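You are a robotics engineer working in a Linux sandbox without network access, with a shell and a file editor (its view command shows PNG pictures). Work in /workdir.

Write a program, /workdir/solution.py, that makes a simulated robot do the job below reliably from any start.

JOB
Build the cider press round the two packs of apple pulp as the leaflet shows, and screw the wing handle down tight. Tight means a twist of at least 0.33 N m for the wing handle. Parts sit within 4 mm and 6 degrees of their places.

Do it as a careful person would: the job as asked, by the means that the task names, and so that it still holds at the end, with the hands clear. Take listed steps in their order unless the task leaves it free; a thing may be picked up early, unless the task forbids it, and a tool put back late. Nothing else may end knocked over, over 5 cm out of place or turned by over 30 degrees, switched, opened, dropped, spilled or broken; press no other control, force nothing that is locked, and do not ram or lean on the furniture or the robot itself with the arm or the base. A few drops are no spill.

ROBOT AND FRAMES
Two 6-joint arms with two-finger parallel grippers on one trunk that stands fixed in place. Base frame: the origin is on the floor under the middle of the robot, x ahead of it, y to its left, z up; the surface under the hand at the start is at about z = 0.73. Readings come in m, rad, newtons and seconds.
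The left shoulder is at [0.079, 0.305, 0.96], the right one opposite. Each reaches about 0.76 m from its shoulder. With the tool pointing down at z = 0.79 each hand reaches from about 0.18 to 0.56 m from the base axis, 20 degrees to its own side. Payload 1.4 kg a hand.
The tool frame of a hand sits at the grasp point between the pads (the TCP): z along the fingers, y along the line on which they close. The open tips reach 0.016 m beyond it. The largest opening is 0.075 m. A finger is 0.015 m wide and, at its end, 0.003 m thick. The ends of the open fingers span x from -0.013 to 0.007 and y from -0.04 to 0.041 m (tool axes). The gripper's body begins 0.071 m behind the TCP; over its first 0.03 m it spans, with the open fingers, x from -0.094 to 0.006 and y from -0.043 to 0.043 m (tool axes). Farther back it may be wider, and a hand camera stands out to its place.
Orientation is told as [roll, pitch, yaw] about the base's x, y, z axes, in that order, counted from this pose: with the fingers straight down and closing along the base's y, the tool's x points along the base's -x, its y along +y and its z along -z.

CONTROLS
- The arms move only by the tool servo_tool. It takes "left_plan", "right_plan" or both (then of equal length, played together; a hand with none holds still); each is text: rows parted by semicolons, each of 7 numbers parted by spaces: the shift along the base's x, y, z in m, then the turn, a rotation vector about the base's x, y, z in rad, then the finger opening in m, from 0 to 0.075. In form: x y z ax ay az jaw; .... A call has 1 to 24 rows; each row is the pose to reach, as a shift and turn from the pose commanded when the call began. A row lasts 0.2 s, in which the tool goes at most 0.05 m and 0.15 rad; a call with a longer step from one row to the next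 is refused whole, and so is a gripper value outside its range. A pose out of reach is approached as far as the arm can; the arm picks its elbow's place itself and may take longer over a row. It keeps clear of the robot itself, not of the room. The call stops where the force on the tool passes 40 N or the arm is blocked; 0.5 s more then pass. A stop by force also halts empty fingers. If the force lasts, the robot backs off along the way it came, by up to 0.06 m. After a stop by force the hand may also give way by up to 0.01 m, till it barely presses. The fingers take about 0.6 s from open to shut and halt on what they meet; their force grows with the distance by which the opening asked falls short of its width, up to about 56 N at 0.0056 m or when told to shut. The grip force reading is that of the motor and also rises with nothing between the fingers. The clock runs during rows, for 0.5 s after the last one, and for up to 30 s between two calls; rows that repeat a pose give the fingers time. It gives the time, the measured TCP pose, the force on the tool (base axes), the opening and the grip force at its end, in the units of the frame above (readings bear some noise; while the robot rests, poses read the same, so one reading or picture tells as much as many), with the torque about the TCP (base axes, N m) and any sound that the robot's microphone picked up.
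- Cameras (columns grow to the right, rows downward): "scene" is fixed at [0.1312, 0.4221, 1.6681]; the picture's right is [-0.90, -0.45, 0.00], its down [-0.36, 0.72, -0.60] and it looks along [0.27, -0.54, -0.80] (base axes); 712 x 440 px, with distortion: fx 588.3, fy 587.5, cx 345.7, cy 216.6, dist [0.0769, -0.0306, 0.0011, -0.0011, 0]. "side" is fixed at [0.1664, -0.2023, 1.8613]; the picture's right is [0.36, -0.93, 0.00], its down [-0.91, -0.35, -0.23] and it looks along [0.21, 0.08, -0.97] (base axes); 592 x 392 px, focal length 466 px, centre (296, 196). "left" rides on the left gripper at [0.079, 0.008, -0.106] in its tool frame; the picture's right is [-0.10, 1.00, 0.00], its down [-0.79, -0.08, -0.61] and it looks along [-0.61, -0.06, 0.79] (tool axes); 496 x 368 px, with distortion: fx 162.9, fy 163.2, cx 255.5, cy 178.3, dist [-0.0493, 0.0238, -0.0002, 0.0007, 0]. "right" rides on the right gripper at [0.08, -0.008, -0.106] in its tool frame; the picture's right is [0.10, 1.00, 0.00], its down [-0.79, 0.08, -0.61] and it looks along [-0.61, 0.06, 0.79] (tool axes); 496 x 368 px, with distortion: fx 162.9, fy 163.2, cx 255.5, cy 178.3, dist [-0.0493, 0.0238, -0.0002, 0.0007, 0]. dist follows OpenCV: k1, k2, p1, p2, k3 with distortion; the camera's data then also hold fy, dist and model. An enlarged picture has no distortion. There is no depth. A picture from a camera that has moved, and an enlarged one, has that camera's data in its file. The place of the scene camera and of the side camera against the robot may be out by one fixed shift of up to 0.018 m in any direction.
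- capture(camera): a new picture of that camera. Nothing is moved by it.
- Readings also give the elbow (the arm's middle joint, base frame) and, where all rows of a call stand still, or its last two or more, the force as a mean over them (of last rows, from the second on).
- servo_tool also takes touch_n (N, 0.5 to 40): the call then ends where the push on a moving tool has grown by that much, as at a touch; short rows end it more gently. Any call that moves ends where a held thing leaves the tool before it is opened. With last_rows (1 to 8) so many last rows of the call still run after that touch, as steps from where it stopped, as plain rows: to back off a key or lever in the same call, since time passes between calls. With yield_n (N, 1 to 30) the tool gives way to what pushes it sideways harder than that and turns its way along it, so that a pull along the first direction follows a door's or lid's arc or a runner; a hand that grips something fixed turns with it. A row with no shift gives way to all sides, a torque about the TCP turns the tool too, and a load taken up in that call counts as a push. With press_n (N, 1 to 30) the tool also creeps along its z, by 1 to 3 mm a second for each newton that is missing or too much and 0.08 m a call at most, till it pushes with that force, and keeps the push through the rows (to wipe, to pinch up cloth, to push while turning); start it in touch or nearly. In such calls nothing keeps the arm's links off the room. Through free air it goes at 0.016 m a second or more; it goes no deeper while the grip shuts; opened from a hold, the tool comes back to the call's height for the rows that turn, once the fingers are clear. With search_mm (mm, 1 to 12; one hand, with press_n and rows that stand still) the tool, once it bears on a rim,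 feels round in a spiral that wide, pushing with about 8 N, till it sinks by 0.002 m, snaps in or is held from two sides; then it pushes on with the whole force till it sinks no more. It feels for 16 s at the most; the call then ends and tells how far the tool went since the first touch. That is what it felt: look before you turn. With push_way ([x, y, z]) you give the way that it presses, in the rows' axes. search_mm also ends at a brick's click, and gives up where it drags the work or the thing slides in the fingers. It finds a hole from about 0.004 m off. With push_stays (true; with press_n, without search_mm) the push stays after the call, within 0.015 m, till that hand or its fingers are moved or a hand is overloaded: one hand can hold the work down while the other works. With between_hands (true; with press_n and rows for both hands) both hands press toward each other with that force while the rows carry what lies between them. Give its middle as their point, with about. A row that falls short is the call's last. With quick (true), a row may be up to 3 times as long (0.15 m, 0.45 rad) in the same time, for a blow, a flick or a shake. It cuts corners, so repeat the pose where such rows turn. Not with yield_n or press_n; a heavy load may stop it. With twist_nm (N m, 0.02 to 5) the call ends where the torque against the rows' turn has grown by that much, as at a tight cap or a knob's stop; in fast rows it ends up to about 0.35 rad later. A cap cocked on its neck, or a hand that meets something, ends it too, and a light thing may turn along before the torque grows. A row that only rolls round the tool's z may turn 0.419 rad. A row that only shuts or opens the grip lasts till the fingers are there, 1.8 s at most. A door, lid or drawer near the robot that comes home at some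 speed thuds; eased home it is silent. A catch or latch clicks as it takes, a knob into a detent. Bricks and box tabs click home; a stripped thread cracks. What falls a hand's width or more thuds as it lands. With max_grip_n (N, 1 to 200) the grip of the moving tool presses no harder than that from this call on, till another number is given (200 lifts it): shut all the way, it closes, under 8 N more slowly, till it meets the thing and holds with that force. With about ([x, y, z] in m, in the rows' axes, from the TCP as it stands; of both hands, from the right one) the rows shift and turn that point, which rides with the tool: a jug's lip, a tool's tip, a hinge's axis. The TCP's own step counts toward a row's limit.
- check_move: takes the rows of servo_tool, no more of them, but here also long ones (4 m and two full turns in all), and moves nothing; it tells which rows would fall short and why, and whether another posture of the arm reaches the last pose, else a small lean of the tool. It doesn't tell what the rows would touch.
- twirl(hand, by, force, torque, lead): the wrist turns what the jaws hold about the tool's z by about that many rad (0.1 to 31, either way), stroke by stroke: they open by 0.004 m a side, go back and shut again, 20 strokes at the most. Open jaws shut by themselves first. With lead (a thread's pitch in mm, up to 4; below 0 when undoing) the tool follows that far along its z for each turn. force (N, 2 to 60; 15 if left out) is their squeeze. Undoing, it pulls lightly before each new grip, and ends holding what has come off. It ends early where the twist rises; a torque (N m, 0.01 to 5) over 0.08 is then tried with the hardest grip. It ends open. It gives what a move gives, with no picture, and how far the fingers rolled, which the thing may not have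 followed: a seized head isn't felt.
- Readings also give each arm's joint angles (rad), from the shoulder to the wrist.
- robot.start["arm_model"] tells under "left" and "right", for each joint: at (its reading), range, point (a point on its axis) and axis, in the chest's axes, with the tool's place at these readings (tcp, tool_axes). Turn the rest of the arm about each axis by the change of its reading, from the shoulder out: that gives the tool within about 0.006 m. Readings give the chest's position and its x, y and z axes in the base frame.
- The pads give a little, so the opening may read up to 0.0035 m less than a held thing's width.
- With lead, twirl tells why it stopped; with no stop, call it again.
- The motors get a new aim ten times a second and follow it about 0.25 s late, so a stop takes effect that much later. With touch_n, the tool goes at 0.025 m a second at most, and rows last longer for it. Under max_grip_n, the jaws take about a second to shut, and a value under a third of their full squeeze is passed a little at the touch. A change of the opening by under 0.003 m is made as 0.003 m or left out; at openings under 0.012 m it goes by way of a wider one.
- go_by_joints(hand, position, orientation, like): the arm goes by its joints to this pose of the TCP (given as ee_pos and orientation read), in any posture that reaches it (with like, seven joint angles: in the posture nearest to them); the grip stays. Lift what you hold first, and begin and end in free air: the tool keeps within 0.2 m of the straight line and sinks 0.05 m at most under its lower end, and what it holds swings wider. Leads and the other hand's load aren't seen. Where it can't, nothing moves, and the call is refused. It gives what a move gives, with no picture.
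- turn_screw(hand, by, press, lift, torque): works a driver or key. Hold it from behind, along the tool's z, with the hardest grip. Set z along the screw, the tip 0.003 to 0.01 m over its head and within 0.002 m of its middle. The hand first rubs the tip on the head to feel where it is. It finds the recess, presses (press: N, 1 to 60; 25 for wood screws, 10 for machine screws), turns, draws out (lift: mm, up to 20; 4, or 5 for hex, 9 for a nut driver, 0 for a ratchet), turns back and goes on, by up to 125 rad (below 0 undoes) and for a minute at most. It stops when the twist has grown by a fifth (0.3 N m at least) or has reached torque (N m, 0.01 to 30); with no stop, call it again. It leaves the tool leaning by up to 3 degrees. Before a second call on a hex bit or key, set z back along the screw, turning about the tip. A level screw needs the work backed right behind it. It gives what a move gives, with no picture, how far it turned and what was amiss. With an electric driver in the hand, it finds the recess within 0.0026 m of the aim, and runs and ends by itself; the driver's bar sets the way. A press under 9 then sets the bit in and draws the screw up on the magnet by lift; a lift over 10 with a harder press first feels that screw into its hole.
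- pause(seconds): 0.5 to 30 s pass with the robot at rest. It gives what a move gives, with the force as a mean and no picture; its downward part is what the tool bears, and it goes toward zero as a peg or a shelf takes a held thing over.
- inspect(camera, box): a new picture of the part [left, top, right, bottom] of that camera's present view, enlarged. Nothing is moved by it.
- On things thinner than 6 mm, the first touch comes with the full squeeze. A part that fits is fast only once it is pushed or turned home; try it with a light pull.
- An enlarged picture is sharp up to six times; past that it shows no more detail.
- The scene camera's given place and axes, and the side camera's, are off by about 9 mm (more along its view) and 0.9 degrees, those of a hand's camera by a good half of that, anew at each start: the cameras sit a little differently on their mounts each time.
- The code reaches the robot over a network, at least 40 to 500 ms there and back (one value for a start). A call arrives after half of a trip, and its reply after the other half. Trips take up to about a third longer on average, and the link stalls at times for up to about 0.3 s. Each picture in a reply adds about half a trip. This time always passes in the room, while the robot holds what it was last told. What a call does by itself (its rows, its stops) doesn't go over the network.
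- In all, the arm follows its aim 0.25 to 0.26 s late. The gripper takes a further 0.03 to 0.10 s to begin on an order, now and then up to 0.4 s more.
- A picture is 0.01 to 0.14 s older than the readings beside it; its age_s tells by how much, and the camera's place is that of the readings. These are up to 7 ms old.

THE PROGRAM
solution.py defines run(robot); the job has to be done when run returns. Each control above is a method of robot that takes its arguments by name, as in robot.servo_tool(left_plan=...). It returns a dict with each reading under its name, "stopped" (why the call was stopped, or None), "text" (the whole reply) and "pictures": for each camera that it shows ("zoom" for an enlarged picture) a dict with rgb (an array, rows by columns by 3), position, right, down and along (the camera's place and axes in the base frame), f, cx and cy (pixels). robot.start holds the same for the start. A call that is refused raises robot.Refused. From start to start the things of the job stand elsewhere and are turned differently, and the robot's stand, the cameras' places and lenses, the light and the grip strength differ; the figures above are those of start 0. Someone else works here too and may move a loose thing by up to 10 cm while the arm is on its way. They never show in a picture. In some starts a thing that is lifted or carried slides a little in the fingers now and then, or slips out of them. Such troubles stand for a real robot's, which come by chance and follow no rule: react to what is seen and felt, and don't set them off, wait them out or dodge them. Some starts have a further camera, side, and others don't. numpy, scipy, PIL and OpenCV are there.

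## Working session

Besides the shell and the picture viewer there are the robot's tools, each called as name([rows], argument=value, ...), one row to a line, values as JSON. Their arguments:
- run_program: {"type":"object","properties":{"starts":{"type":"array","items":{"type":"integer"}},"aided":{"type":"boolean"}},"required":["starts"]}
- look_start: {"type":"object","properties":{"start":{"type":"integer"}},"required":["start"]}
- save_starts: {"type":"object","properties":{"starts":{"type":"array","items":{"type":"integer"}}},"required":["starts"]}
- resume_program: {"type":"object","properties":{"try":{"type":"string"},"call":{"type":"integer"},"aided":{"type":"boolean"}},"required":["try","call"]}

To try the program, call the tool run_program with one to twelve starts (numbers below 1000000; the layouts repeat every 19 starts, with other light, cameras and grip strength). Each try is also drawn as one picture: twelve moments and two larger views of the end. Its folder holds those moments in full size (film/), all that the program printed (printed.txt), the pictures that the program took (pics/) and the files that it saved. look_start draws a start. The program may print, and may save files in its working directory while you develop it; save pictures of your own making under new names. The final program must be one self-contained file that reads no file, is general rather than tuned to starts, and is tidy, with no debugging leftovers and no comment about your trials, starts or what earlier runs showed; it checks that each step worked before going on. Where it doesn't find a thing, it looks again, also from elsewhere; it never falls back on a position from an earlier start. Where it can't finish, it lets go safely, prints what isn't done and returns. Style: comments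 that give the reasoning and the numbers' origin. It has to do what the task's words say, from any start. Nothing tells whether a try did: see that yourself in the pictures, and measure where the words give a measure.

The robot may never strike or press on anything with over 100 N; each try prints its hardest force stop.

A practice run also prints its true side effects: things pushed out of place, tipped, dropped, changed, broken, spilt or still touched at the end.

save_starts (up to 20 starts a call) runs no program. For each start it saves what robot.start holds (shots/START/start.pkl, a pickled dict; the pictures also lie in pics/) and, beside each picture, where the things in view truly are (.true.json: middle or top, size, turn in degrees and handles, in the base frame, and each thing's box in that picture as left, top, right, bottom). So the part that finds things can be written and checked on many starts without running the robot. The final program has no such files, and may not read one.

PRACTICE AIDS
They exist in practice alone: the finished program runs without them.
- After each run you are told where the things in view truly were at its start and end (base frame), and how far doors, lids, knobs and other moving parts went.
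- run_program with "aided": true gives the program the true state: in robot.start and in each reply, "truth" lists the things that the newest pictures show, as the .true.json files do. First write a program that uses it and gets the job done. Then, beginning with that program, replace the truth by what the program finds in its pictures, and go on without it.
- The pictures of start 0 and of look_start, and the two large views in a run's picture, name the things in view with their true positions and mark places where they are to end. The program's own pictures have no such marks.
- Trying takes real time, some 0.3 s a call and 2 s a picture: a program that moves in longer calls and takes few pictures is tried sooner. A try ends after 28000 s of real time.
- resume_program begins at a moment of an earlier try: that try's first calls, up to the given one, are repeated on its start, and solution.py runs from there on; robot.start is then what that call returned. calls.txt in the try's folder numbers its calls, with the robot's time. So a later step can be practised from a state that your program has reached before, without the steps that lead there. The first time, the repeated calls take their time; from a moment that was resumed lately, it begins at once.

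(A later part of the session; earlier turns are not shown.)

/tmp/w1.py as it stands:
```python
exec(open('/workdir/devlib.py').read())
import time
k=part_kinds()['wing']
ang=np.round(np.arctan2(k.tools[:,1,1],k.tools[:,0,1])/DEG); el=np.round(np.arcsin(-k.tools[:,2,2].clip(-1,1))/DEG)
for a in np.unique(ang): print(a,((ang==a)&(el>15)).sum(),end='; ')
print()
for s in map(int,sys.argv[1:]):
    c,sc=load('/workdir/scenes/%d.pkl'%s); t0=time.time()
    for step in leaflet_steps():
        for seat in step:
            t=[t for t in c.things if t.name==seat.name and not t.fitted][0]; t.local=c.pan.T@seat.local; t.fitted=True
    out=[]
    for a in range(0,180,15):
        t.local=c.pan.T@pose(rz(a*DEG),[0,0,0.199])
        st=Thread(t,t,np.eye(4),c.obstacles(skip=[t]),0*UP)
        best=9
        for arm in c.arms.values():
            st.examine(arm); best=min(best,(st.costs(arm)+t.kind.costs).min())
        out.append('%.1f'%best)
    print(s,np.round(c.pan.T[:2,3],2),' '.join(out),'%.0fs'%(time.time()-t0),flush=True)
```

```bash
cd /workdir && cat src/k_find.py src/n_wing.py src/z_job.py
```

```text
# ------------------------------------------------------------ finding things
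def level_grid(low, high, step):
    """Points [row, column, 2] of a level plane; rows run along x and columns along y."""
    return np.stack(np.meshgrid(*(np.arange(a, b, step) for a, b in zip(low, high)), indexing="ij"), -1)


def patch(middle, half_x, half_y, height):
    """Points all through a box that stands on `middle`."""
    steps = np.linspace(-1, 1, 4)
    return np.array(list(itertools.product(half_x * steps, half_y * steps, (0, height)))) + middle


def laid_flat(shot, image, grid, z):
    """What `image` (of the shot's size) shows at each point of a level plane, and where that is in view."""
    pts = apply(inv(shot.T), np.dstack([grid, np.full(grid.shape[:2], z)]))
    px = shot.view.project(pts)
    seen = shot.view.inside(px) & (pts[..., 2] > 0.05)
    return cv2.remap(image, px.astype(np.float32), None, cv2.INTER_LINEAR, borderMode=cv2.BORDER_REPLICATE), seen


def redness(rgb):
    """1 for the red paint, 0 for oak and all else."""
    c = rgb.astype(np.float32)
    return np.clip(((c[..., 0] - c[..., 1:].max(-1)) / (c[..., 0] + 20) - 0.42) / 0.12, 0, 1)


def red_at(shot, pts):
    column, row = np.round(shot.view.project(apply(inv(shot.T), pts))).astype(int).T
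    return redness(shot.view.rgb[np.clip(row, 0, shot.view.height - 1), np.clip(column, 0, shot.view.width - 1)]).mean()


def near(shots, T):
    """The shots that have the place T in view, the finest first."""
    places = {shot: apply(inv(shot.T), T[:3, 3]) for shot in shots}
    shots = [shot for shot, p in places.items() if p[2] > 0.02 and shot.view.inside(shot.view.project(p), -40)]
    return sorted(shots, key=lambda shot: norm(places[shot]) / shot.view.focal[0])


def resting(shape, up):
    """The pose of a shape on level ground at the origin, with its own direction `up` pointing up."""
    up = unit(up)
    R = rot(unit(np.cross(up, UP) + [1e-9, 0, 0]) * math.acos(up[2]))
    pts = shape.points @ R.T
    return pose(R, -np.r_[(R @ shape.middle)[:2], pts[:, 2].min()])


class Relief:
    """The level edges on which several shots agree, layer by layer over a piece of the table.

    An edge that lies in a layer falls on the same line from every camera; all others are scattered.
    """

    STEP, LAYER = 0.0025, 0.003

    def __init__(self, cell, shots, low, high):
        self.shots, self.grid, self.layers = shots, level_grid(low, high, self.STEP), {}
        self.images = []
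        for shot in shots:
            view = shot.view
            px = level_grid((4, 4), (view.height, view.width), 8)[..., ::-1]
            hidden = cell.hidden(shot, apply(shot.T, 1.5 * view.rays(px))).reshape(px.shape[:2])
            free = cv2.resize(cv2.erode(np.float32(~hidden), None), (view.width, view.height))
            self.images.append(np.dstack([view.colour, free]))

    def layer(self, k):
        if k not in self.layers:
            total, count = 0, 1.0
            for shot, image in zip(self.shots, self.images):
                flat, seen = laid_flat(shot, image, self.grid, TABLE_Z + k * self.LAYER)
                seen = np.float32(seen) * flat[..., 3]
                total, count = total + edge_field(flat[..., :3].copy()) * seen[..., None], count + seen
            self.layers[k] = cv2.split(cv2.GaussianBlur(total / count[..., None], (0, 0), 0.7))
        return self.layers[k]

    def search(self, shape, rests, span, count, front):
        """Scores and poses of the best `count` places beyond x = `front` for a shape in any of `rests`, turned by up to `span`."""
        best, poses = np.full(self.grid.shape[:2], -1, np.float32), []
        which = np.zeros(best.shape, int)
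        for rest in rests:
            eye = apply(inv(rest), [0, 0, 50])
            points, tangents, _, sharp = shape.outline(eye)
            ranges = np.linalg.norm(sharp - eye, axis=1)
            shown = shape.depth(eye, (sharp - eye) / ranges[:, None], 0.0006) > ranges - 0.0012
            points, tangents = apply(rest, points), tangents @ rest[:3, :3].T
            pick = np.nonzero(shown & (np.abs(tangents[:, 2]) < 0.6))[0]
            pick = pick[np.linspace(0, len(pick) - 1, min(len(pick), 90)).astype(int)]
            points, angles = points[pick], np.arctan2(tangents[pick, 1], tangents[pick, 0])
            layers = [self.layer(round((z - TABLE_Z) / self.LAYER)) for z in points[:, 2]]
            for yaw in np.linspace(0, span, math.ceil(span * np.linalg.norm(points[:, :2], axis=1).max() / 0.005), False):
                score = np.zeros_like(best)
                for (i, j), angle, layer in zip(np.round(points @ rz(-yaw)[:, :2] / self.STEP).astype(int), angles, layers):
                    here = np.s_[max(-i, 0):len(best) - max(i, 0), max(-j, 0):best.shape[1] - max(j, 0)]
                    there = np.s_[max(i, 0):len(best) - max(-i, 0), max(j, 0):best.shape[1] - max(-j, 0)]
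                    score[here] += math.cos(2 * (angle + yaw)) * layer[0][there] - math.sin(2 * (angle + yaw)) * layer[1][there]
                score /= len(points)
                which[score > best] = len(poses)
                best = np.maximum(best, score)
                poses.append(pose(rz(yaw)) @ rest)
        best[self.grid[..., 0] < front] = -1
        found = []
        for _ in range(count):
            at = np.unravel_index(best.argmax(), best.shape)
            found.append((float(best[at]), shifted(poses[which[at]], [*self.grid[at], 0])))
            best[np.linalg.norm(self.grid - self.grid[at], axis=2) < 0.012] = -1
        return found


# How each kind may lie: its direction that points up, and the turn (degrees) after which it looks the same.
# A part that was set down on a board's edge leans by about 20 degrees, or has fallen over.
RESTS = {"board": [(UP, 180)], "full rack": [(UP, 360)], "hoop": [(UP, 180)],
         "plate": [(UP, 360), ((1, 0, 0), 360), ((0.5, 0, -1), 360)],
         "block": [(UP, 180), ((0, 1, 0), 180)], "stave": [(UP, 180), ((1, 0, 0), 180)],
         "collar": [(UP, 1), ((0.4, 0, 1), 360)],
         "pack": [(UP, 360), ((1, 0, 0), 180), ((-1, 0, 0), 180)],
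         "wing": [(UP, 180), ((0.4, 0, 1), 360), ((0, 0.3, 1), 360), (-UP, 180)] + [((1, y, 0), 360) for y in (-0.2, 0, 0.2)]}
LOOKALIKES = {"hoop": range(12, 180, 12), "pack": [90]}    # turns that only a close fit tells apart
PLACES = level_grid((0.15, -0.7), (0.95, 0.7), 0.005)
WING_CORE = [[0, -0.035, 0.022], [0, -0.012, 0.02], [0, 0.012, 0.02], [0, 0.035, 0.022]]
GROUNDS = ["full rack", "board"]
PARTS = ["pack", "pack", "hoop", "plate", "plate", "block", "collar", "wing"]


def allowance(thing, shots):
    """What to add to a candidate's score, for its kind and the way it lies."""
    up = thing.T[2, 2]
    if thing.name == "wing":
        return 0.3 * np.mean([red_at(shot, apply(thing.T, WING_CORE)) for shot in near(shots, thing.T)[:4]]) - 0.15 - 0.08 * (up < -0.5)
    # Standing staves hide each other, any two long edges pass for a lying one, and packs are lumpy.
    return {"full rack": 0.08, "stave": 0.14 if up > 0.5 else -0.08, "pack": 0.04}.get(thing.name, 0)


class Scout:
    """Finds the pan and the parts, and finds them again when they have been moved."""

    def __init__(self, cell):
        self.cell = cell
        self.before = {arm: [] for arm in cell.arms.values()}

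    def red_disc(self, shot):
        """For each point of PLACES, how much a shot shows a red disc of the pan's size there."""
        r = np.linalg.norm(level_grid((-0.17, -0.17), (0.171, 0.171), 0.005), axis=2)
        disc, ring = r < 0.095, (r > 0.135) & (r < 0.17)
        red, seen = laid_flat(shot, redness(shot.view.rgb), PLACES, TABLE_Z + 0.04)
        return cv2.filter2D(red * seen, -1, np.float32(disc / disc.sum() - ring / ring.sum()))

    def bearing(self, shot, pan):
        """Take in the direction in which a shot shows the red disc, which is true to about 8 mm; returns if it did."""
        score = self.red_disc(shot) * (np.linalg.norm(PLACES - pan.T[:2, 3], axis=2) < 0.12)
        if score.max() > 0.55:
            peak = np.r_[PLACES.reshape(-1, 2)[score.argmax()], TABLE_Z]
            ray = unit(peak - shot.T[:3, 3]) @ pan.T[:3, :3]
            info = block_diag(np.eye(3) - np.outer(ray, ray), np.zeros((3, 3))) / 0.008 ** 2
            self.cell.belief.fuse(pan, shot, inv(shot.T) @ pose(pan.T[:3, :3], peak), info)
        self.cell.belief.retire(shot)
        return score.max() > 0.55

    def find_pan(self):
        """The pan is the red disc on which the cameras agree; its spout and rib tell its turn."""
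        cell = self.cell
        shots = [cell.shoot(camera) for camera in cell.cameras.values()]
        spot = PLACES.reshape(-1, 2)[cv2.GaussianBlur(sum(map(self.red_disc, shots)), (0, 0), 4).argmax()]
        pan = cell.add("pan", None, pose(None, [*spot, TABLE_Z]), spread6([40, 40, 0.5], [0.05, 0.05, 6]))
        cameras = [cell.cameras[shot.name] for shot in shots if self.bearing(shot, pan)]
        shots = [cell.shoot(camera, 1.15 * pan.shape.points + pan.T[:3, 3]) for camera in cameras]
        # The slots repeat every 45 degrees.
        for turns in ((-15, 0, 15), range(0, 360, 45)):
            cell.choose_turn(pan, shots, turns)
        fits = [cell.track(shot, pan) for shot in shots]
        for shot in shots:
            cell.belief.retire(shot)
        if any(fit and fit.good for fit in fits):
            cell.pan = pan
        else:
            cell.forget(pan)
        return cell.pan is not None

    def set_out(self):
        """Calibrate arms and cameras, and find the pan, the boards and all the parts."""
        cell = self.cell
        # Till the things are known, the hands keep over the height of the tallest: first the spindle, then the staves.
        cell.fixtures.append((box_shape(0.25, 1.0, -0.9, 0.9, TABLE_Z, TABLE_Z + 0.21, step=0.1), np.eye(4)))
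        middle = patch([0.5, 0, TABLE_Z], 0.12, 0.25, 0.05)
        for arm in cell.arms.values():
            park(cell, arm, middle)
            cell.find_fingers(arm)
        tries = 0
        while not self.find_pan():
            if (tries := tries + 1) > 2:
                raise Trouble("the pan is not to be seen")
            for arm in cell.arms.values():
                vantage(cell, arm, middle, self.before[arm])
        cell.fixtures[-1] = box_shape(0.25, 1.0, -0.9, 0.9, TABLE_Z, TABLE_Z + 0.125, step=0.1), np.eye(4)
        place = pose(None, cell.pan.T[:3, 3] + [0.15, 0, 0])
        leaflet = cell.add("leaflet", None, place, spread6([20, 20, 1], [0.2, 1.5, 4]))
        for camera in cell.cameras.values():
            if camera.parent is None:
                cell.look(camera, [leaflet])
        rack = next(t for t in self.find(GROUNDS + PARTS) if t.name == "full rack")
        del cell.fixtures[-1]
        # The staves are easier to find together; each is looked at before it is taken.
        rack.kind = cell.kinds["rack"]
        for place in RACK_PLACES:
            cell.add("stave", rack, pose(None, place), spread6([0.8, 2, 0.3], [0.5, 1, 1.5])).attach(None)

    def views(self, arm, pts, count):
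        """Shots of the points from new places of a hand's camera, and from the fixed cameras while nothing hides them."""
        cell, shots, own = self.cell, [], self.cell.cameras[arm.hand]
        fixed = [camera for camera in cell.cameras.values() if camera.parent is None]
        for k in range(count + 1):
            if k < count:
                vantage(cell, arm, pts, self.before[arm])
                # The pan is a mark for where the camera is.
                if all(fit.good for fit in cell.look(own, [cell.pan]).values()):
                    shots.append(cell.shoot(own, pts))
            elif fixed:
                park(cell, arm, pts)
            for camera in list(fixed):
                if k == count or cell.hidden(camera, pts).mean() < 0.04:
                    shots.append(cell.shoot(camera, pts))
                    fixed.remove(camera)
        return [shot for shot in shots if shot]

    def survey(self):
        """Shots of the table on both sides of the pan."""
        cell, shots, middle = self.cell, [], self.cell.pan.T[:3, 3]
        for hand, arm in cell.arms.items():
            camera, pts = cell.cameras[hand], patch(middle, 0.15, 0.15, 0.15)
            # Two postures round the pan calibrate the arm roughly; at first its camera may be out by 0.1 rad.
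            for _ in range(2):
                vantage(cell, arm, pts, self.before[arm])
                if len(self.before[arm]) == 1:
                    self.bearing(cell.shoot(camera), cell.pan)
                cell.look(camera, [cell.pan])
            side = patch(middle + [-0.04, 0.32 * SIDE[hand], 0], 0.22, 0.19, 0.08)
            shots += self.views(arm, side, 4)
            park(cell, arm, pts)
        return shots

    def find(self, wanted, spot=None):
        """Find things of the wanted kinds, round `spot` or anywhere, looking from ever new places; returns them."""
        cell, shots, found, wanted, visited = self.cell, [], [], list(wanted), []
        low, high = (None, None) if spot is None else (spot[:2] - 0.2, spot[:2] + 0.2)
        for attempt, enough in enumerate((0.72, 0.72, 0.7, 0.68, 0.66, 0.64)):
            if spot is None:
                low, high = (0.15, cell.pan.T[1, 3] - 0.6), cell.pan.T[:2, 3] + [0.25, 0.65]
                shots += self.survey()
            else:
                arm, half = cell.arms["left" if spot[1] > 0 else "right"], 0.08 if attempt else 0.15
                shots += self.views(arm, patch([*spot[:2], TABLE_Z], half, half, 0.1), 2)
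                visited.append(spot)
            doubts = []
            for group in ([name for name in wanted if (name in GROUNDS) == first] for first in (True, False)):
                if group:
                    things, spots = self.identify(shots, group, low, high, enough)
                    found, doubts = found + things, doubts + spots
                    for thing in things:
                        wanted.remove(thing.name)
            if not wanted:
                break
            fresh = [p for p in doubts if all(norm(p - old) > 0.04 for old in visited)]
            spot = fresh[0] if fresh and attempt != 2 else None
        for shot in shots:
            cell.belief.retire(shot)
        if wanted:
            raise Trouble("not to be seen: " + ", ".join(wanted))
        return found

    def examine(self, name, T, shots):
        """Add a thing at about the pose T and fit it to the shots; returns it and how well its edges show."""
        cell = self.cell
        thing = cell.add(name, None, T, np.zeros(6))
        lean = 0.1 if name in GROUNDS else 0.25 / thing.shape.radius
        thing.loosen(spread6([3, 3, min(3, 5 * lean)], [lean, lean, 5]), pose(None, apply(T, thing.shape.middle)))
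        fits = [fit for shot in near(shots, T) if (fit := cell.track(shot, thing))]
        return thing, sum(fit.quality * fit.stretches for fit in fits) / (10 + sum(fit.stretches for fit in fits))

    def overlaps(self, name, T, depth):
        """Whether a thing at T would lie in the pan, or reach into a thing that is known."""
        shape = self.cell.kinds[name].shape
        return norm((apply(T, shape.middle) - self.cell.pan.T[:3, 3])[:2]) < 0.12 or any(clearance(shape, T, t.shape, t.T, 0.001)[0] < -depth
                   or (t.name == name and norm(apply(T, shape.middle) - apply(t.T, shape.middle)) < 0.4 * shape.radius)
                   for t in self.cell.things)

    def identify(self, shots, wanted, low, high, enough):
        """Add those of the `wanted` kinds that the shots show between two corners with a score of `enough`.

        The right kind in the right place scores 0.7 to 1, wood grain and shadows under 0.65. Each
        thing found sharpens what is known of the cameras, so the search is repeated for the rest.
        Returns the things, and the places of the best candidates that fell short.
        """
        cell, relief, tries, found, doubts = self.cell, Relief(self.cell, shots, low, high), [], [], []
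        for name in dict.fromkeys(wanted):
            shape, count, hits = cell.kinds[name].shape, wanted.count(name), []
            for up, span in RESTS[name]:
                rests = [shifted(resting(shape, up), [0, 0, TABLE_Z + z]) for z in (0, BOARD)[:2 - (name in GROUNDS)]]
                best = relief.search(shape, rests, span * DEG, count + 25, cell.front())
                best = list(itertools.islice((hit for hit in best if not self.overlaps(name, hit[1], 0.011)), count + 3))
                hits += best + [(score, turned(T, a * DEG * UP, apply(T, shape.middle)))
                                for score, T in best[:count] for a in LOOKALIKES.get(name, ())]
            for score, T in hits:
                with cell.belief.trial():
                    thing, quality = self.examine(name, T, shots)
                    tries.append((score + quality + allowance(thing, shots), name, thing.T))
                    cell.things.remove(thing)
        wanted = list(wanted)
        for score, name, T in sorted(tries, key=lambda one: -one[0]):
            if name in wanted and not self.overlaps(name, T, 0.006):
                if score >= enough:
                    found.append(self.examine(name, T, shots)[0])
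                    wanted.remove(name)
                else:
                    doubts.append(apply(T, cell.kinds[name].shape.middle))
        if found and wanted:
            more, doubts = self.identify(shots, wanted, low, high, enough)
            found += more
        return found, doubts


# ----------------------------------------------------------- the wing handle
class Handle:
    """Screws the wing handle down, once its thread has taken.

    No arm can stand upright over the spindle to spin it. So the shut fingers push a wing
    round like a crank till it bears on the collar, and a grip on the hub then tightens it.
    """

    TIP = np.array([-0.005, 0, 0.001])    # the place on the shut fingers that bears on a wing's upper edge
    RADII = np.array([0.036, 0.030])    # of its round, along the fingers' width and across; between hub and wing tip
    DRAG, LIMIT = 2.7, 6.0    # N on a wing: what the free thread takes, and what shows that the handle bears
    TWIST = 0.6    # N m; the job asks for 0.33, and the joints' friction may feign 0.2

    def __init__(self, worker, wing):
        self.worker, self.cell, self.wing = worker, worker.cell, wing
        self.under = [t for t in self.cell.things if t.name in ("block", "collar")]

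    def gap(self):
        return self.wing.T[2, 3] - max(apply(t.T, t.shape.corners)[:, 2].max() for t in self.under)

    def locate(self):
        """Measure the handle's height and turn, which the fingers may not have left as they felt it."""
        cell, wing = self.cell, self.wing
        pts = patch(wing.T[:3, 3] - 0.04 * UP, 0.05, 0.05, 0.075)
        for _ in range(3):
            shots = [shot for camera in cell.cameras.values() if (shot := cell.shoot(camera, pts))]
            for shot, thing in itertools.product(shots, [cell.pan, *self.under]):
                cell.track(shot, thing)
            local = pose(rz(yaw_of(wing.local)), wing.local[2, 3] * UP)
            wing.reset(cell.pan, local, spread6([0.5, 0.5, 1.5], [0.7, 0.7, 10]))
            cell.choose_turn(wing, shots, range(0, 180, 30))
            fits = [cell.track(shot, wing) for shot in shots]
            for shot in shots:
                cell.belief.retire(shot)
            if any(fit and fit.good for fit in fits):
                return
            arm = cell.arms["left" if wing.T[1, 3] > 0 else "right"]
            vantage(cell, arm, pts, self.worker.scout.before[arm])
        raise Trouble("the wing handle is not to be seen on the spindle")

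    def round_of(self, way, tilt, angles, z):
        """Tool poses with TIP at `angles` round the spindle; the fingers lean by `tilt` toward the azimuth `way`."""
        R, angles = rz(way) @ ry(-tilt) @ TOOL_DOWN, np.asarray(angles)
        radii = np.hypot(self.RADII[0] * np.cos(angles - way), self.RADII[1] * np.sin(angles - way))
        tips = np.c_[radii * np.cos(angles), radii * np.sin(angles), np.broadcast_to(z, len(angles))]
        return shifted(pose(R, [*self.cell.pan.T[:2, 3], 0] - R @ self.TIP), tips)

    def choose_round(self, z):
        """The arm, azimuth and lean for cranking. The fingers are a wedge that stands evenly at a lean of 16 degrees."""
        cell, choices = self.cell, []
        for arm, aside, tilt in itertools.product(cell.arms.values(), (0, -20, 20), range(16, 50, 4)):
            out = self.wing.T[:3, 3] - arm.foot[:3, 3]
            way = math.atan2(out[1], out[0]) + aside * DEG
            tools = self.round_of(way, tilt * DEG, np.arange(8) * math.pi / 4, z)
            q, reserve = arm.solve(np.vstack([tools, shifted(tools, 0.03 * UP)]))
            if reserve.min() > 0.1 and arm.room(q, 0, cell.obstacles(skip=[self.wing]), 0.005).min() > 0.002:
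                choices.append((tilt + 0.1 * abs(aside) + 150 * max(0, 0.35 - reserve.min()), arm, way, tilt * DEG, q))
        if not choices:
            raise Trouble("no arm reaches round the spindle")
        return min(choices, key=lambda choice: choice[0])[1:]

    def crank(self, most):
        """Push a wing round by up to `most` rad; returns whether it has come to a stop."""
        cell, wing, axis = self.cell, self.wing, self.cell.pan.T[:3, 3]
        level, left = wing.T[2, 3] + WING_H - 0.004, self.gap() / PITCH * 2 * math.pi
        arm, way, tilt, postures = self.choose_round(level)
        self.worker.make_room(arm, postures, apply(wing.T, wing.shape.corners))
        self.worker.set_fingers(arm, 0)
        # The fingers go in 55 degrees behind a wing, and touch it at about 22.
        start = angle = yaw_of(wing.T) + 112 * DEG
        entry, touch = self.round_of(way, tilt, [start + 33 * DEG, start], level)
        travel(cell, arm, shifted(entry, 0.03 * UP))
        arm.settle(entry, 0.002)
        arm.line(touch, 0.008)
        arm.trim, force = np.zeros(6), self.DRAG
        while start - angle < most and force < self.LIMIT:
            # Short steps where the collar may be near, as a stopped wing builds up 1 N for each 10 degrees.
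            near_end = start - angle > left - 3
            angles = angle - np.arange(1, 3 if near_end else 7) * 12.5 * DEG
            tools = self.round_of(way, tilt, angles, level - PITCH * (start - angles) / (2 * math.pi))
            # The push is put into the aims, and some of it downward, or the fingers would ride up and over.
            pushes = [force * (rz(a) @ [0, -1, -0.4]) for a in angles]
            arm.move([arm.aim_for(T, push, self.TIP) for T, push in zip(tools, pushes)], 0.012)
            tip, wanted = apply(arm.T, self.TIP) - axis, apply(tools[-1], self.TIP) - axis
            lag = wrap(math.atan2(tip[1], tip[0]) - angles[-1])
            # The arm gives 5 to 10 mm a newton; half of that is made up at a time, so that it doesn't hunt.
            angle, force = angles[-1] + lag, max(1.0, force + 60 * lag * norm(wanted[:2]))
            self.note(arm, start - angle, lag, force, tip, wanted)
            if tip[2] > wanted[2] + 0.008 or abs(norm(tip[:2]) - norm(wanted[:2])) > 0.012:
                force = 0.0
                break
        arm.line(self.round_of(way, tilt, [angle + 15 * DEG], apply(arm.T, self.TIP)[2])[0], 0.008)
        arm.line(shifted(arm.T, 0.04 * UP))
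        wing.local = screwed(wing.local, np.zeros(3), [start - angle])[0]
        return force >= self.LIMIT

    def note(self, *a):
        pass

    def tighten(self):
        """Take the hub and twist it by up to a quarter turn; returns whether it has stood the full twist."""
        cell, wing, axis = self.cell, self.wing, self.cell.pan.T[:3, 3]
        station, calls = Thread(wing, wing, np.eye(4), cell.obstacles(skip=[wing]), np.zeros(3)), []
        for arm in cell.arms.values():
            station.examine(arm)
            # Only a grip on the hub twists without pushing the press aside.
            costs = np.where(wing.kind.widths > 0.02, station.costs(arm) + wing.kind.costs, np.inf)
            calls += [(costs.min(), Call(station, arm, costs.argmin()))] if np.isfinite(costs.min()) else []
        if not calls:
            raise Trouble("no grip reaches the wing handle's hub")
        call = min(calls, key=lambda one: one[0])[1]
        arm = call.arm
        self.worker.make_room(arm, call.postures(), apply(wing.T, wing.shape.corners))
        self.worker.grasp(call)
        start, angle, asked, tight = arm.T, 0.0, 0.3, False
        for _ in range(40):
            tools = screwed(start, axis, [angle, angle + 5 * DEG])
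            q, reserve = arm.solve(tools)
            if tight or angle > 90 * DEG or reserve.min() < 0.1 or arm.room(q, call.opening, cell.obstacles(arm, [wing]), 0.003).min() < 0.001:
                break
            # The aim leads the hand by no more than the joints give under that twist, so the twist can't overshoot.
            arm.move([arm.aim_for(tools[0], twist=-asked * UP)], 0.01)
            advance = -gap(start, arm.T)[1][2] - angle
            angle += advance
            felt = (arm.torque + np.cross(arm.T[:3, 3] - axis, arm.force))[2]
            self.note(arm, angle, asked, felt)
            tight = felt > self.TWIST and advance < 1 * DEG
            asked = min(asked + 0.15 * (felt < self.TWIST), 2 * self.TWIST if advance < 1 * DEG else 1.3 * self.TWIST)
        arm.move([arm.aim_for(arm.T)], 0.01)
        wing.local = screwed(wing.local, np.zeros(3), [angle])[0]
        arm.fingers(call.opening)
        arm.retrim()
        arm.line(shifted(arm.T, 0.04 * UP), 0.01)
        return tight

    def screw_down(self):
        stopped = False
        for _ in range(12):
            self.locate()
            if stopped and self.gap() < 0.0015:
                if self.tighten():
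                    return self.locate()
            else:
                stopped = self.crank(min(self.gap() / PITCH + 0.6, 2.2) * 2 * math.pi)
        raise Trouble("the wing handle won't come tight")


# ------------------------------------------------------------------- the job
def stand_clear(worker):
    """Set down whatever a hand still holds, and take both hands away from the press."""
    cell = worker.cell
    for arm in cell.arms.values():
        with contextlib.suppress(Trouble, cell.robot.Refused):
            if arm.held and worker.holds(arm):
                worker.set_down(arm)
            arm.release()
            if cell.pan:
                park(cell, arm, patch(cell.pan.T[:3, 3], 0.1, 0.1, 0.2))


def run(robot):
    cell = Cell(robot)
    worker = Worker(cell, Scout(cell))
    steps = leaflet_steps()
    try:
        worker.scout.set_out()
        while steps:
            seats = stave_order(cell, steps[0]) if steps[0][0].name == "stave" else steps[0]
            for seat in seats:
                part = worker.fill(seat)
            if part.name == "wing":
                Handle(worker, part).screw_down()
            del steps[0]
        print("The press is built and the wing handle is tight.")
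    except (Trouble, robot.Refused) as trouble:
        print(f"Stopped, as {trouble}. Not done: " + ", ".join(seats[0].name for seats in steps))
    stand_clear(worker)
```

```bash
cd /workdir && cat exp/wbase.py exp/w1.py exp/dev.py mk.sh lg devlib.py; ls exp runs | head -150
```

```text
def desc(c):
    T=c.T@c.grip; return '%s e%d o%d d%d c%.1f'%(np.round(T[:2,3],2),math.asin(min(1,-T[2,2]))/DEG,(c.opening-c.width)*1000,c.drop*1000,c.cost)
def state(call,tag):
    th=call.station.thing; arm=call.arm; R=call.T[:3,:3]; foot=th.shape.middle*[1,1,0]
    log(tag,'off',mm((apply(th.T,foot)-apply(call.T,foot))@R),dg(gap(call.T,th.T)[1]@R),'F',arm.force,'aim-read',mm(gap(arm.reading,arm.aim)[0]),'gap',mm(arm.opening),'t',REC.last['time_s'])
def wrap_method(cls,name,before=None,after=None):
    f=getattr(cls,name)
    def g(self,*a,**k):
        if before: before(self,*a,**k)
        r=f(self,*a,**k)
        if after: after(r,self,*a,**k)
        return r
    setattr(cls,name,g)
_plan=plan
def plan(cell,things,seat):
    t=time.process_time(); a,b=_plan(cell,things,seat)
    log('PLAN',seat.name,int(yaw_of(seat.local)/DEG),'%s w%d z%d: %s > %s %s'%(a.arm.hand,a.width*1000,1000*apply(a.grip,[0,0,.006])[2],desc(a),desc(b),'SEAT' if b.station.seat else 'REST'),'%.0fs'%(time.process_time()-t)); return a,b
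def _taken(r,w,call):
    arm=call.arm; log('taken gap',mm(arm.opening),'width',mm(call.width),'F',arm.force,'aim-read',mm(gap(arm.reading,arm.aim)[0]),'grip',REC.last[arm.hand+'_grasp_force'])
wrap_method(Worker,'take',after=_taken)
def _inhand(r,w,call,*a):
    d,t=gap(np.eye(4),call.arm.held.local@call.grip); log('in hand',mm(d),dg(t),'' if r is call else 'REVISED '+desc(r)); state(r,'  ')
wrap_method(Worker,'in_hand',after=_inhand)
wrap_method(Worker,'lower',before=lambda w,call,h: state(call,'lower from'),after=lambda r,w,call,h: state(call,'lower to %.0f %s'%(h*1000,r)))
def _seated(r,w,th,seat):
    P=w.cell.pan.T@seat.local; P=min([P@T for T in th.kind.turns],key=lambda T:norm(gap(T,th.T)[1])); log('SEATED' if r else 'NOT SEATED',th.name,mm((th.middle-apply(P,th.shape.middle))@P[:3,:3]),dg(gap(P,th.T)[1]@P[:3,:3]),'t',REC.last['time_s'])
wrap_method(Worker,'seated',after=_seated)
_ex=Scout.examine
def examine(self,*a):
    t=Cell.track; Cell.track=_track
    try: return _ex(self,*a)
    finally: Cell.track=t
Scout.examine=examine
def resume():
    import glob
    run,n=open('/workdir/resume.txt').read().split(); REC.n=int(n)
    return load(glob.glob('/workdir/runs/%s*/ck%s.pkl'%(run,n))[0])
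def begin(robot):
    if robot.start['time_s']>0: return resume()
    c=Cell(robot); sc=Scout(c); sc.set_out(); return Worker(c,sc),leaflet_steps()
def checkpoint(w,steps): save('ck%d.pkl'%REC.n,(w,steps),w.cell); log('CHECKPOINT')

_rec=Worker.recover
def recover(self,arm,thing):
    log('TROUBLE',sys.exc_info()[1],'held',bool(arm.held),'gap',mm(arm.opening),'at',np.round(thing.middle,3),'t',REC.last['time_s']); was=thing.T
    r=_rec(self,arm,thing); log('TROUBLE over:','same' if r is thing else 'found anew','moved',mm(r.middle-apply(was,r.shape.middle)),'up',np.round(r.T[2,:3],2)); return r
Worker.recover=recover
def _note(h,arm,*a):
    if len(a)==5: turned_,lag,force,tip,wanted=a; log('crank %.0f lag %.0f force %.1f dr %.1f dz %.1f'%(turned_/DEG,lag/DEG,force,1000*(norm(tip[:2])-norm(wanted[:2])),1000*(tip[2]-wanted[2])),'F',np.round(arm.force@rz(math.atan2(tip[1],tip[0])),1))
    else: log('twist %.1f asked %.2f felt %.2f'%(a[0]/DEG,a[1],a[2]),'F',arm.force,'M',arm.torque,'gap',mm(arm.opening))
Handle.note=_note
def _located(r,h):
    L=inv(h.cell.pan.T)@h.wing.T; log('WING at',mm(L[:3,3]),'yaw %.0f tilt %.1f gap %.1f'%(yaw_of(h.wing.T)/DEG,tilt_of(L)/DEG,1000*h.gap()),'pan',mm(h.cell.pan.T[:2,3]),dg(yaw_of(h.cell.pan.T)))
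wrap_method(Handle,'locate',after=_located)
wrap_method(Handle,'choose_round',after=lambda r,h,z: log('WING round',r[0].hand,dg(r[1:3])))
wrap_method(Handle,'crank',after=lambda r,h,*a: log('WING cranked, stopped',r,'expect yaw %.0f'%(yaw_of(h.wing.T)/DEG)))
wrap_method(Handle,'tighten',after=lambda r,h: log('WING tight',r))
wrap_method(Worker,'start_thread',after=lambda r,w,call: log('WING started',mm((inv(w.cell.pan.T)@call.arm.held.T)[:3,3]),'stroke',dg(gap(call.arm.held.T,call.T)[1][2])))
def main(robot,s):
    w,steps=begin(robot)
    try:
        while steps:
            if steps[0][0].name=='stave' and len(steps[0])==8: steps[0]=stave_order(w.cell,steps[0])
            checkpoint(w,steps)
            w.fill(steps[0][0])
            steps[0].pop(0)
            if not steps[0]: steps.pop(0)
        checkpoint(w,steps)
        h=Handle(w,[t for t in w.cell.things if t.name=='wing'][0])
        _t=h.tighten
        def tighten(): checkpoint(w,steps); return _t()
        h.tighten=tighten
        h.screw_down(); print('done',REC.n)
    except Trouble as e:
        log('TROUBLE, giving up',traceback.format_exc()[-700:]); print('gave up:',e,REC.n); checkpoint(w,steps)
    stand_clear(w)
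import pickle, os, time, sys, traceback, io
np.set_printoptions(precision=4,suppress=True,linewidth=200)
_LOG=open('log.txt','w')
def log(*a):
    print('%3d'%REC.n,*a,file=_LOG,flush=True)
def mm(v): return np.round(np.asarray(v)*1000,1)
def dg(v): return np.round(np.asarray(v)/DEG,2)
class Rec:
    def __init__(s,robot):
        s.r=robot; s.start=robot.start; s.Refused=robot.Refused; s.n=0; s.f=open('rec.pkl','wb'); s.dump('start',{},robot.start); s.last=robot.start; s.truth=robot.start.get('truth')
    def dump(s,name,k,r):
        r=dict(r); r['pictures']={c:{**p,'rgb':cv2.imencode('.png',p['rgb'])[1]} for c,p in r.get('pictures',{}).items()}
        pickle.dump((name,k,r),s.f); s.f.flush()
    def __getattr__(s,name):
        def f(**k):
            r=getattr(s.r,name)(**k); s.n+=1; s.dump(name,k,r); s.truth=r.get('truth',s.truth)
            extra=[l for l in r['text'].split('\n') if l and not l.startswith(('left_','right_','time_s','chest','picture','left joints allow','right joints allow'))]
            if name not in('capture','inspect','check_move'):
                s.last=r
                if r['stopped'] or extra: log('   >>',name,r['stopped'],extra)
            return r
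        return f
# ---- checkpoints: the whole object graph, with code objects and shapes by name
exec(open('/workdir/exp/ckpt.py').read())
# ---- overlays
_OV={}
def _flush():
    os.makedirs('ov',exist_ok=True)
    for n,im in list(_OV.items()):
        cv2.imwrite('ov/%04d.jpg'%n,im,[1,85])
    _OV.clear()
_shoot=Cell.shoot
def shoot(self,camera,pts=None):
    _flush(); s=_shoot(self,camera,pts)
    if s: s.n=REC.n; _canvas(s)
    return s
def _canvas(s):
    if s.n not in _OV:
        im=cv2.imread('ov/%04d.jpg'%s.n) if os.path.exists('ov/%04d.jpg'%s.n) else None
        if im is None:
            im=cv2.resize(s.view.rgb[:,:,::-1],None,fx=744/s.view.width,fy=744/s.view.width,interpolation=cv2.INTER_CUBIC); cv2.putText(im,'%d %s'%(s.n,s.name),(3,18),0,0.6,(0,255,255),2)
        _OV[s.n]=im
    return _OV[s.n]
Cell.shoot=shoot
_fit=Fit.__init__
def _fit_init(self,view,outline,X0,*a):
    _fit(self,view,outline,X0,*a); self.X0=X0; self.px=outline.place(self.pose)[0]
Fit.__init__=_fit_init
_track=Cell.track
def track(self,shot,thing,*a,**k):
    fit=_track(self,shot,thing,*a,**k)
    if fit:
        t=twist_of(inv(fit.X0)@fit.pose); log('  see',shot.n,shot.name,thing.name,'q%.2f n%.0f s%.0f'%(fit.quality,fit.stretches,fit.surprise),mm(t[:3]),dg(t[3:]),'' if fit.good else 'BAD')
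        im=_canvas(shot)
        for p in (fit.px+.5)*744/shot.view.width-.5: cv2.circle(im,(int(p[0]*16),int(p[1]*16)),10,(0,255,0) if fit.good else (255,0,255),-1,cv2.LINE_AA,4)
    return fit
Cell.track=track
NAMES={'oak stave':'stave','pack of apple pulp':'pack','half round plate':'plate','basket hoop':'hoop','bridge block':'block','thrust collar':'collar'}
def true_things(s):
    import json,glob
    d={}
    for f in glob.glob(f'/workdir/shots/{s%19}/pics/*.true.json'):
        for t in json.load(open(f))['things']: d[(t['name'],tuple(t['centre']))]=t
    return list(d.values())
def run(robot):
    global REC
    REC=Rec(robot); s=int(os.getcwd().split('start')[-1].split('_')[0])
    try: main(REC,s)
    except Exception:
        log(traceback.format_exc()); print(traceback.format_exc()[-600:])
    _flush()
#!/bin/bash
# mk.sh exp/eX.py : development build ; mk.sh final : the real thing
cd /workdir
if [ "$1" = final ]; then cat src/*.py > solution.py; else cat src/*.py exp/dev.py exp/wbase.py "$@" > solution.py; fi
python3 -m py_compile solution.py
#!/bin/bash
# lg RUN [pattern]: condensed log
f=$(ls -d /workdir/runs/$1* | head -1)/log.txt
grep -E "${2:-PLAN|SEATED|BAD|REVISED|False|>>|Trouble|Lost|Error|TROUBLE|WING}" $f | cut -c1-${W:-165}
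import pickle,glob,json,sys,os
for _f in sorted(glob.glob('/workdir/src/*.py')): exec(compile(open(_f).read(),_f,'exec'))
exec(open('/workdir/exp/ckpt.py').read())
from mont import mont
np.set_printoptions(precision=4,suppress=True,linewidth=170)
def loadpics(run):
    log,pics=pickle.load(open(glob.glob(f'/workdir/runs/{run}*/log.pkl')[0],'rb'))
    for p in pics: p['rgb']=cv2.imdecode(p['png'],1)
    return log,pics
def samples(v,shape,T,occ=(),idx=None):
    """T: part in camera frame"""
    eye=inv(T)[:3,3]; P,Dn,ids,sharp=shape.outline(eye)
    Pc=apply(T,P); px=v.project(Pc); t=v.project(Pc+1e-4*Dn@T[:3,:3].T)-px; L=np.linalg.norm(t,axis=1)
    n=(t/(L[:,None]+1e-12))[:,::-1]*[-1,1]
    if idx is None:
        Ps=apply(T,sharp); dist=np.linalg.norm(Ps,axis=1)
        ok=v.inside(px)&(Pc[:,2]>0.02)&(L>0.25e-4*v.focal[0]/Pc[:,2])
        for sh,To in [(shape,T)]+list(occ):
            Ti=inv(To); ok&=sh.depth(Ti[:3,3],(Ps/dist[:,None])@Ti[:3,:3].T,0.0006)>dist-0.0012
        idx=np.nonzero(ok)[0]
    return Pc[idx],px[idx],n[idx],idx
def jac(v,Pc,c):
    px=v.project(Pc); J=[]
    for k in range(6):
        e=np.eye(3)[k%3]*1e-6
        J.append((v.project(Pc+(e if k<3 else np.cross(e,Pc-c)))-px)/1e-6)
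    return np.stack(J,-1)
def bump(T,d,c): return shifted(turned(T,d[3:],c),d[:3])
def match1(v,px,n,sig):
    off,s=v.edges_near(px,n,int(2.5*sig+2)); w=s*np.exp(-0.5*(off/sig)**2); k=w.argmax(1); r=np.arange(len(px))
    return off[r,k],w[r,k]
def refine(v,shape,T,sigs=(6,4,3,2,1.5,1.2,1.2),occ=(),prior=(0.02,0.2)):
    for sig in sigs:
        Pc,px,n,_=samples(v,shape,T,occ)
        if len(px)<10: return T,0
        c=Pc.mean(0); J=np.einsum('nij,ni->nj',jac(v,Pc,c),n); r,w=match1(v,px,n,sig)
        T=bump(T,np.linalg.solve(J.T@(J*w[:,None])/sig**2+np.diag(np.repeat(prior,3)**-2.),J.T@(w*r)/sig**2),c)
    return T,w.mean()
def draw(v,items,scale=1.0,label='',occ=(),gamma=1.0):
    im=cv2.resize((255*(v.rgb[:,:,::-1]/255.)**gamma).astype(np.uint8),None,fx=scale,fy=scale,interpolation=cv2.INTER_CUBIC)
    for k,(sh,T) in enumerate(items):
        Pc,px,n,_=samples(v,sh,T,[x for j,x in enumerate(items) if j!=k]+list(occ))
        for p in (px+.5)*scale-.5: cv2.circle(im,(int(round(p[0]*16)),int(round(p[1]*16))),8,(0,255,0),-1,cv2.LINE_AA,4)
    cv2.putText(im,label,(3,15),0,0.6,(0,255,255),2); return im
def rectify(v,T,o,a,b,ext,res=0.0002,grid=0.01,gamma=0.7):
    """T part in camera; plane o+s*a+t*b; ext=(s0,s1,t0,t1); t upward in picture"""
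    s=np.arange(ext[0],ext[1],res); t=np.arange(ext[3],ext[2],-res); S,Tt=np.meshgrid(s,t)
    P=np.array(o)+S[...,None]*np.array(a)+Tt[...,None]*np.array(b)
    im=cv2.remap(v.rgb[:,:,::-1].copy(),v.project(apply(T,P)).astype(np.float32),None,cv2.INTER_CUBIC)
    im=(255*(im/255.)**gamma).astype(np.uint8); ov=im.copy()
    for g in np.arange(np.ceil(ext[0]/grid),ext[1]/grid):
        x=int(round((g*grid-ext[0])/res)); cv2.line(ov,(x,0),(x,9999),(255,255,0),1); cv2.putText(im,'%d'%round(g*grid*1000),(x+1,10),0,0.35,(255,255,255))
    for g in np.arange(np.ceil(ext[2]/grid),ext[3]/grid):
        y=int(round((ext[3]-g*grid)/res)); cv2.line(ov,(0,y),(9999,y),(255,255,0),1); cv2.putText(im,'%d'%round(g*grid*1000),(1,y-1),0,0.35,(255,255,255))
    return cv2.addWeighted(im,0.7,ov,0.3,0)
def truth(s):
    d={}
    for f in glob.glob(f'/workdir/shots/{s}/pics/*.true.json'):
        for t in json.load(open(f))['things']: d[(t['name'],tuple(t['centre']))]=t
    return list(d.values())
def true_pan(s):
    t=[t for t in truth(s) if 'pan' in t['name']][0]; a=(t['yaw']+90)*DEG
    return pose(rz(a),[*t['centre'][:2],0.73])@pose(None,[0.0125,0,0])
def recs(run):
    f=open(glob.glob(f'/workdir/runs/{run}*/rec.pkl')[0],'rb'); out=[]
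    while True:
        try: out.append(pickle.load(f))
        except EOFError: return out
def recview(R,n):
    p=dict(next(iter(R[n][2]['pictures'].values()))); p['rgb']=cv2.imdecode(p['rgb'],1); return View(p)
def fitparams(make,P,free,obs,sigs=(3,2,1.5,1.2,1.2),prior=0.003):
    """make(P)->Shape ; obs=[[view,X,occluders]]; poses are refined too. Samples are matched by nearest point when counts differ."""
    from scipy.spatial import cKDTree
    P=dict(P); P0=dict(P)
    for sig in sigs:
        sh=make(P); shs=[make({**P,k:P[k]+2e-5}) for k in free]; m=len(free)
        A=np.eye(m)/prior**2; b=-np.array([P[k]-P0[k] for k in free])/prior**2; keep=[]
        for o in obs:
            v,X,occ=o; Pc,px,n,idx=samples(v,sh,X,occ)
            if len(px)<10: continue
            c=Pc.mean(0); J=np.einsum('nij,ni->nj',jac(v,Pc,c),n); r,w=match1(v,px,n,sig); w=w/sig**2/5
            eye=inv(X)[:3,3]; K=[]
            for s2 in shs:
                Q=apply(X,s2.outline(eye)[0]); d,j=cKDTree(Q).query(Pc); K.append(np.where(d<2e-4,((v.project(Q[j])-px)*n).sum(1)/2e-5,0))
            K=np.array(K).T; H=J.T@(J*w[:,None])+np.diag(np.repeat([.01,.1],3)**-2.); B=J.T@(K*w[:,None]); g=J.T@(w*r); Hi=np.linalg.inv(H)
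            A+=K.T@(K*w[:,None])-B.T@Hi@B; b+=K.T@(w*r)-B.T@Hi@g; keep.append((o,Hi,B,g,c,(w*sig**2*5).mean()))
        d=np.linalg.solve(A,b)
        for k,x in zip(free,d): P[k]+=x
        for o,Hi,B,g,c,_ in keep: o[1]=bump(o[1],Hi@(g-B@d),c)
    sd=np.sqrt(np.diag(np.linalg.inv(A)))
    print(' '.join('%s=%.1f(%.1f)'%(k,P[k]*1000,s*1000) for k,s in zip(free,sd)),'q %.3f'%np.mean([k[-1] for k in keep])); return P
exp:
base.py
ckpt.py
dev.py
e1.py
e2.py
e3.py
e4.py
e5.py
e6.py
e7.py
e8.py
e9.py
t1.py
w1.py
w2.py
w3.py
wbase.py

runs:
002_start0
004_start2
005_start2
006_start18
007_start2
008_start2
009_start0
009_start11
009_start4
010_start4
011_start4
012_start0
012_start10
012_start13
012_start17
012_start4
012_start7
013_start13
013_start7
014_start22
014_start7
015_start22
015_start7
016_start0
016_start1
016_start2
016_start7
018_start3
019_start0
019_start1
019_start2
019_start4
019_start5
019_start6
019_start7
019_start8
019_start9
020_start10
020_start11
020_start12
020_start13
020_start14
020_start15
020_start16
020_start17
020_start18
021_start6
022_start1
023_start1
024_start1
024_start9
025_start9
026_start9
027_start20
027_start21
027_start24
027_start25
027_start27
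027_start28
027_start29
027_start30
027_start31
027_start32
```

```bash
cd /workdir; cat /tmp/p2.py
```

```text
exec(open('/workdir/devlib.py').read())
import time
def desc(c):
    T=c.T@c.grip; return '%s e%d o%d d%d c%.1f'%(np.round(T[:2,3],2),math.asin(min(1,-T[2,2]))/DEG,(c.opening-c.width)*1000,c.drop*1000,c.cost)
only=os.environ.get('ONLY','').split()
for s in map(int,sys.argv[1:]):
    c,sc=load('/workdir/scenes/%d.pkl'%s); T0=time.time()
    print('=====',s,np.round(c.pan.T[:2,3],2))
    for step in leaflet_steps():
        if step[0].name=='stave' and (not only or 'stave' in only): step=stave_order(c,step)
        for seat in step:
            t0=time.time(); things=[t for t in c.things if t.name==seat.name and not t.fitted]; out=[]; t=things[0]
            for _ in range(4 if not only or seat.name in only else 0):
                try: a,b=plan(c,things,seat)
                except Trouble as e: out.append('NONE'); break
                t=a.station.thing
                out.append('%s w%d z%d: %s > %s'%(a.arm.hand[0],a.width*1000,1000*apply(a.grip,[0,0,.006])[2],desc(a),desc(b)))
                t.local=b.T
                if b.station.seat: break
            if out: print(seat.name,int(yaw_of(seat.local)/DEG),'%.0fs'%(time.time()-t0),' || '.join(out),flush=True)
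            t.local=c.pan.T@seat.local; t.fitted=True
    print('total %.0fs'%(time.time()-T0))
```

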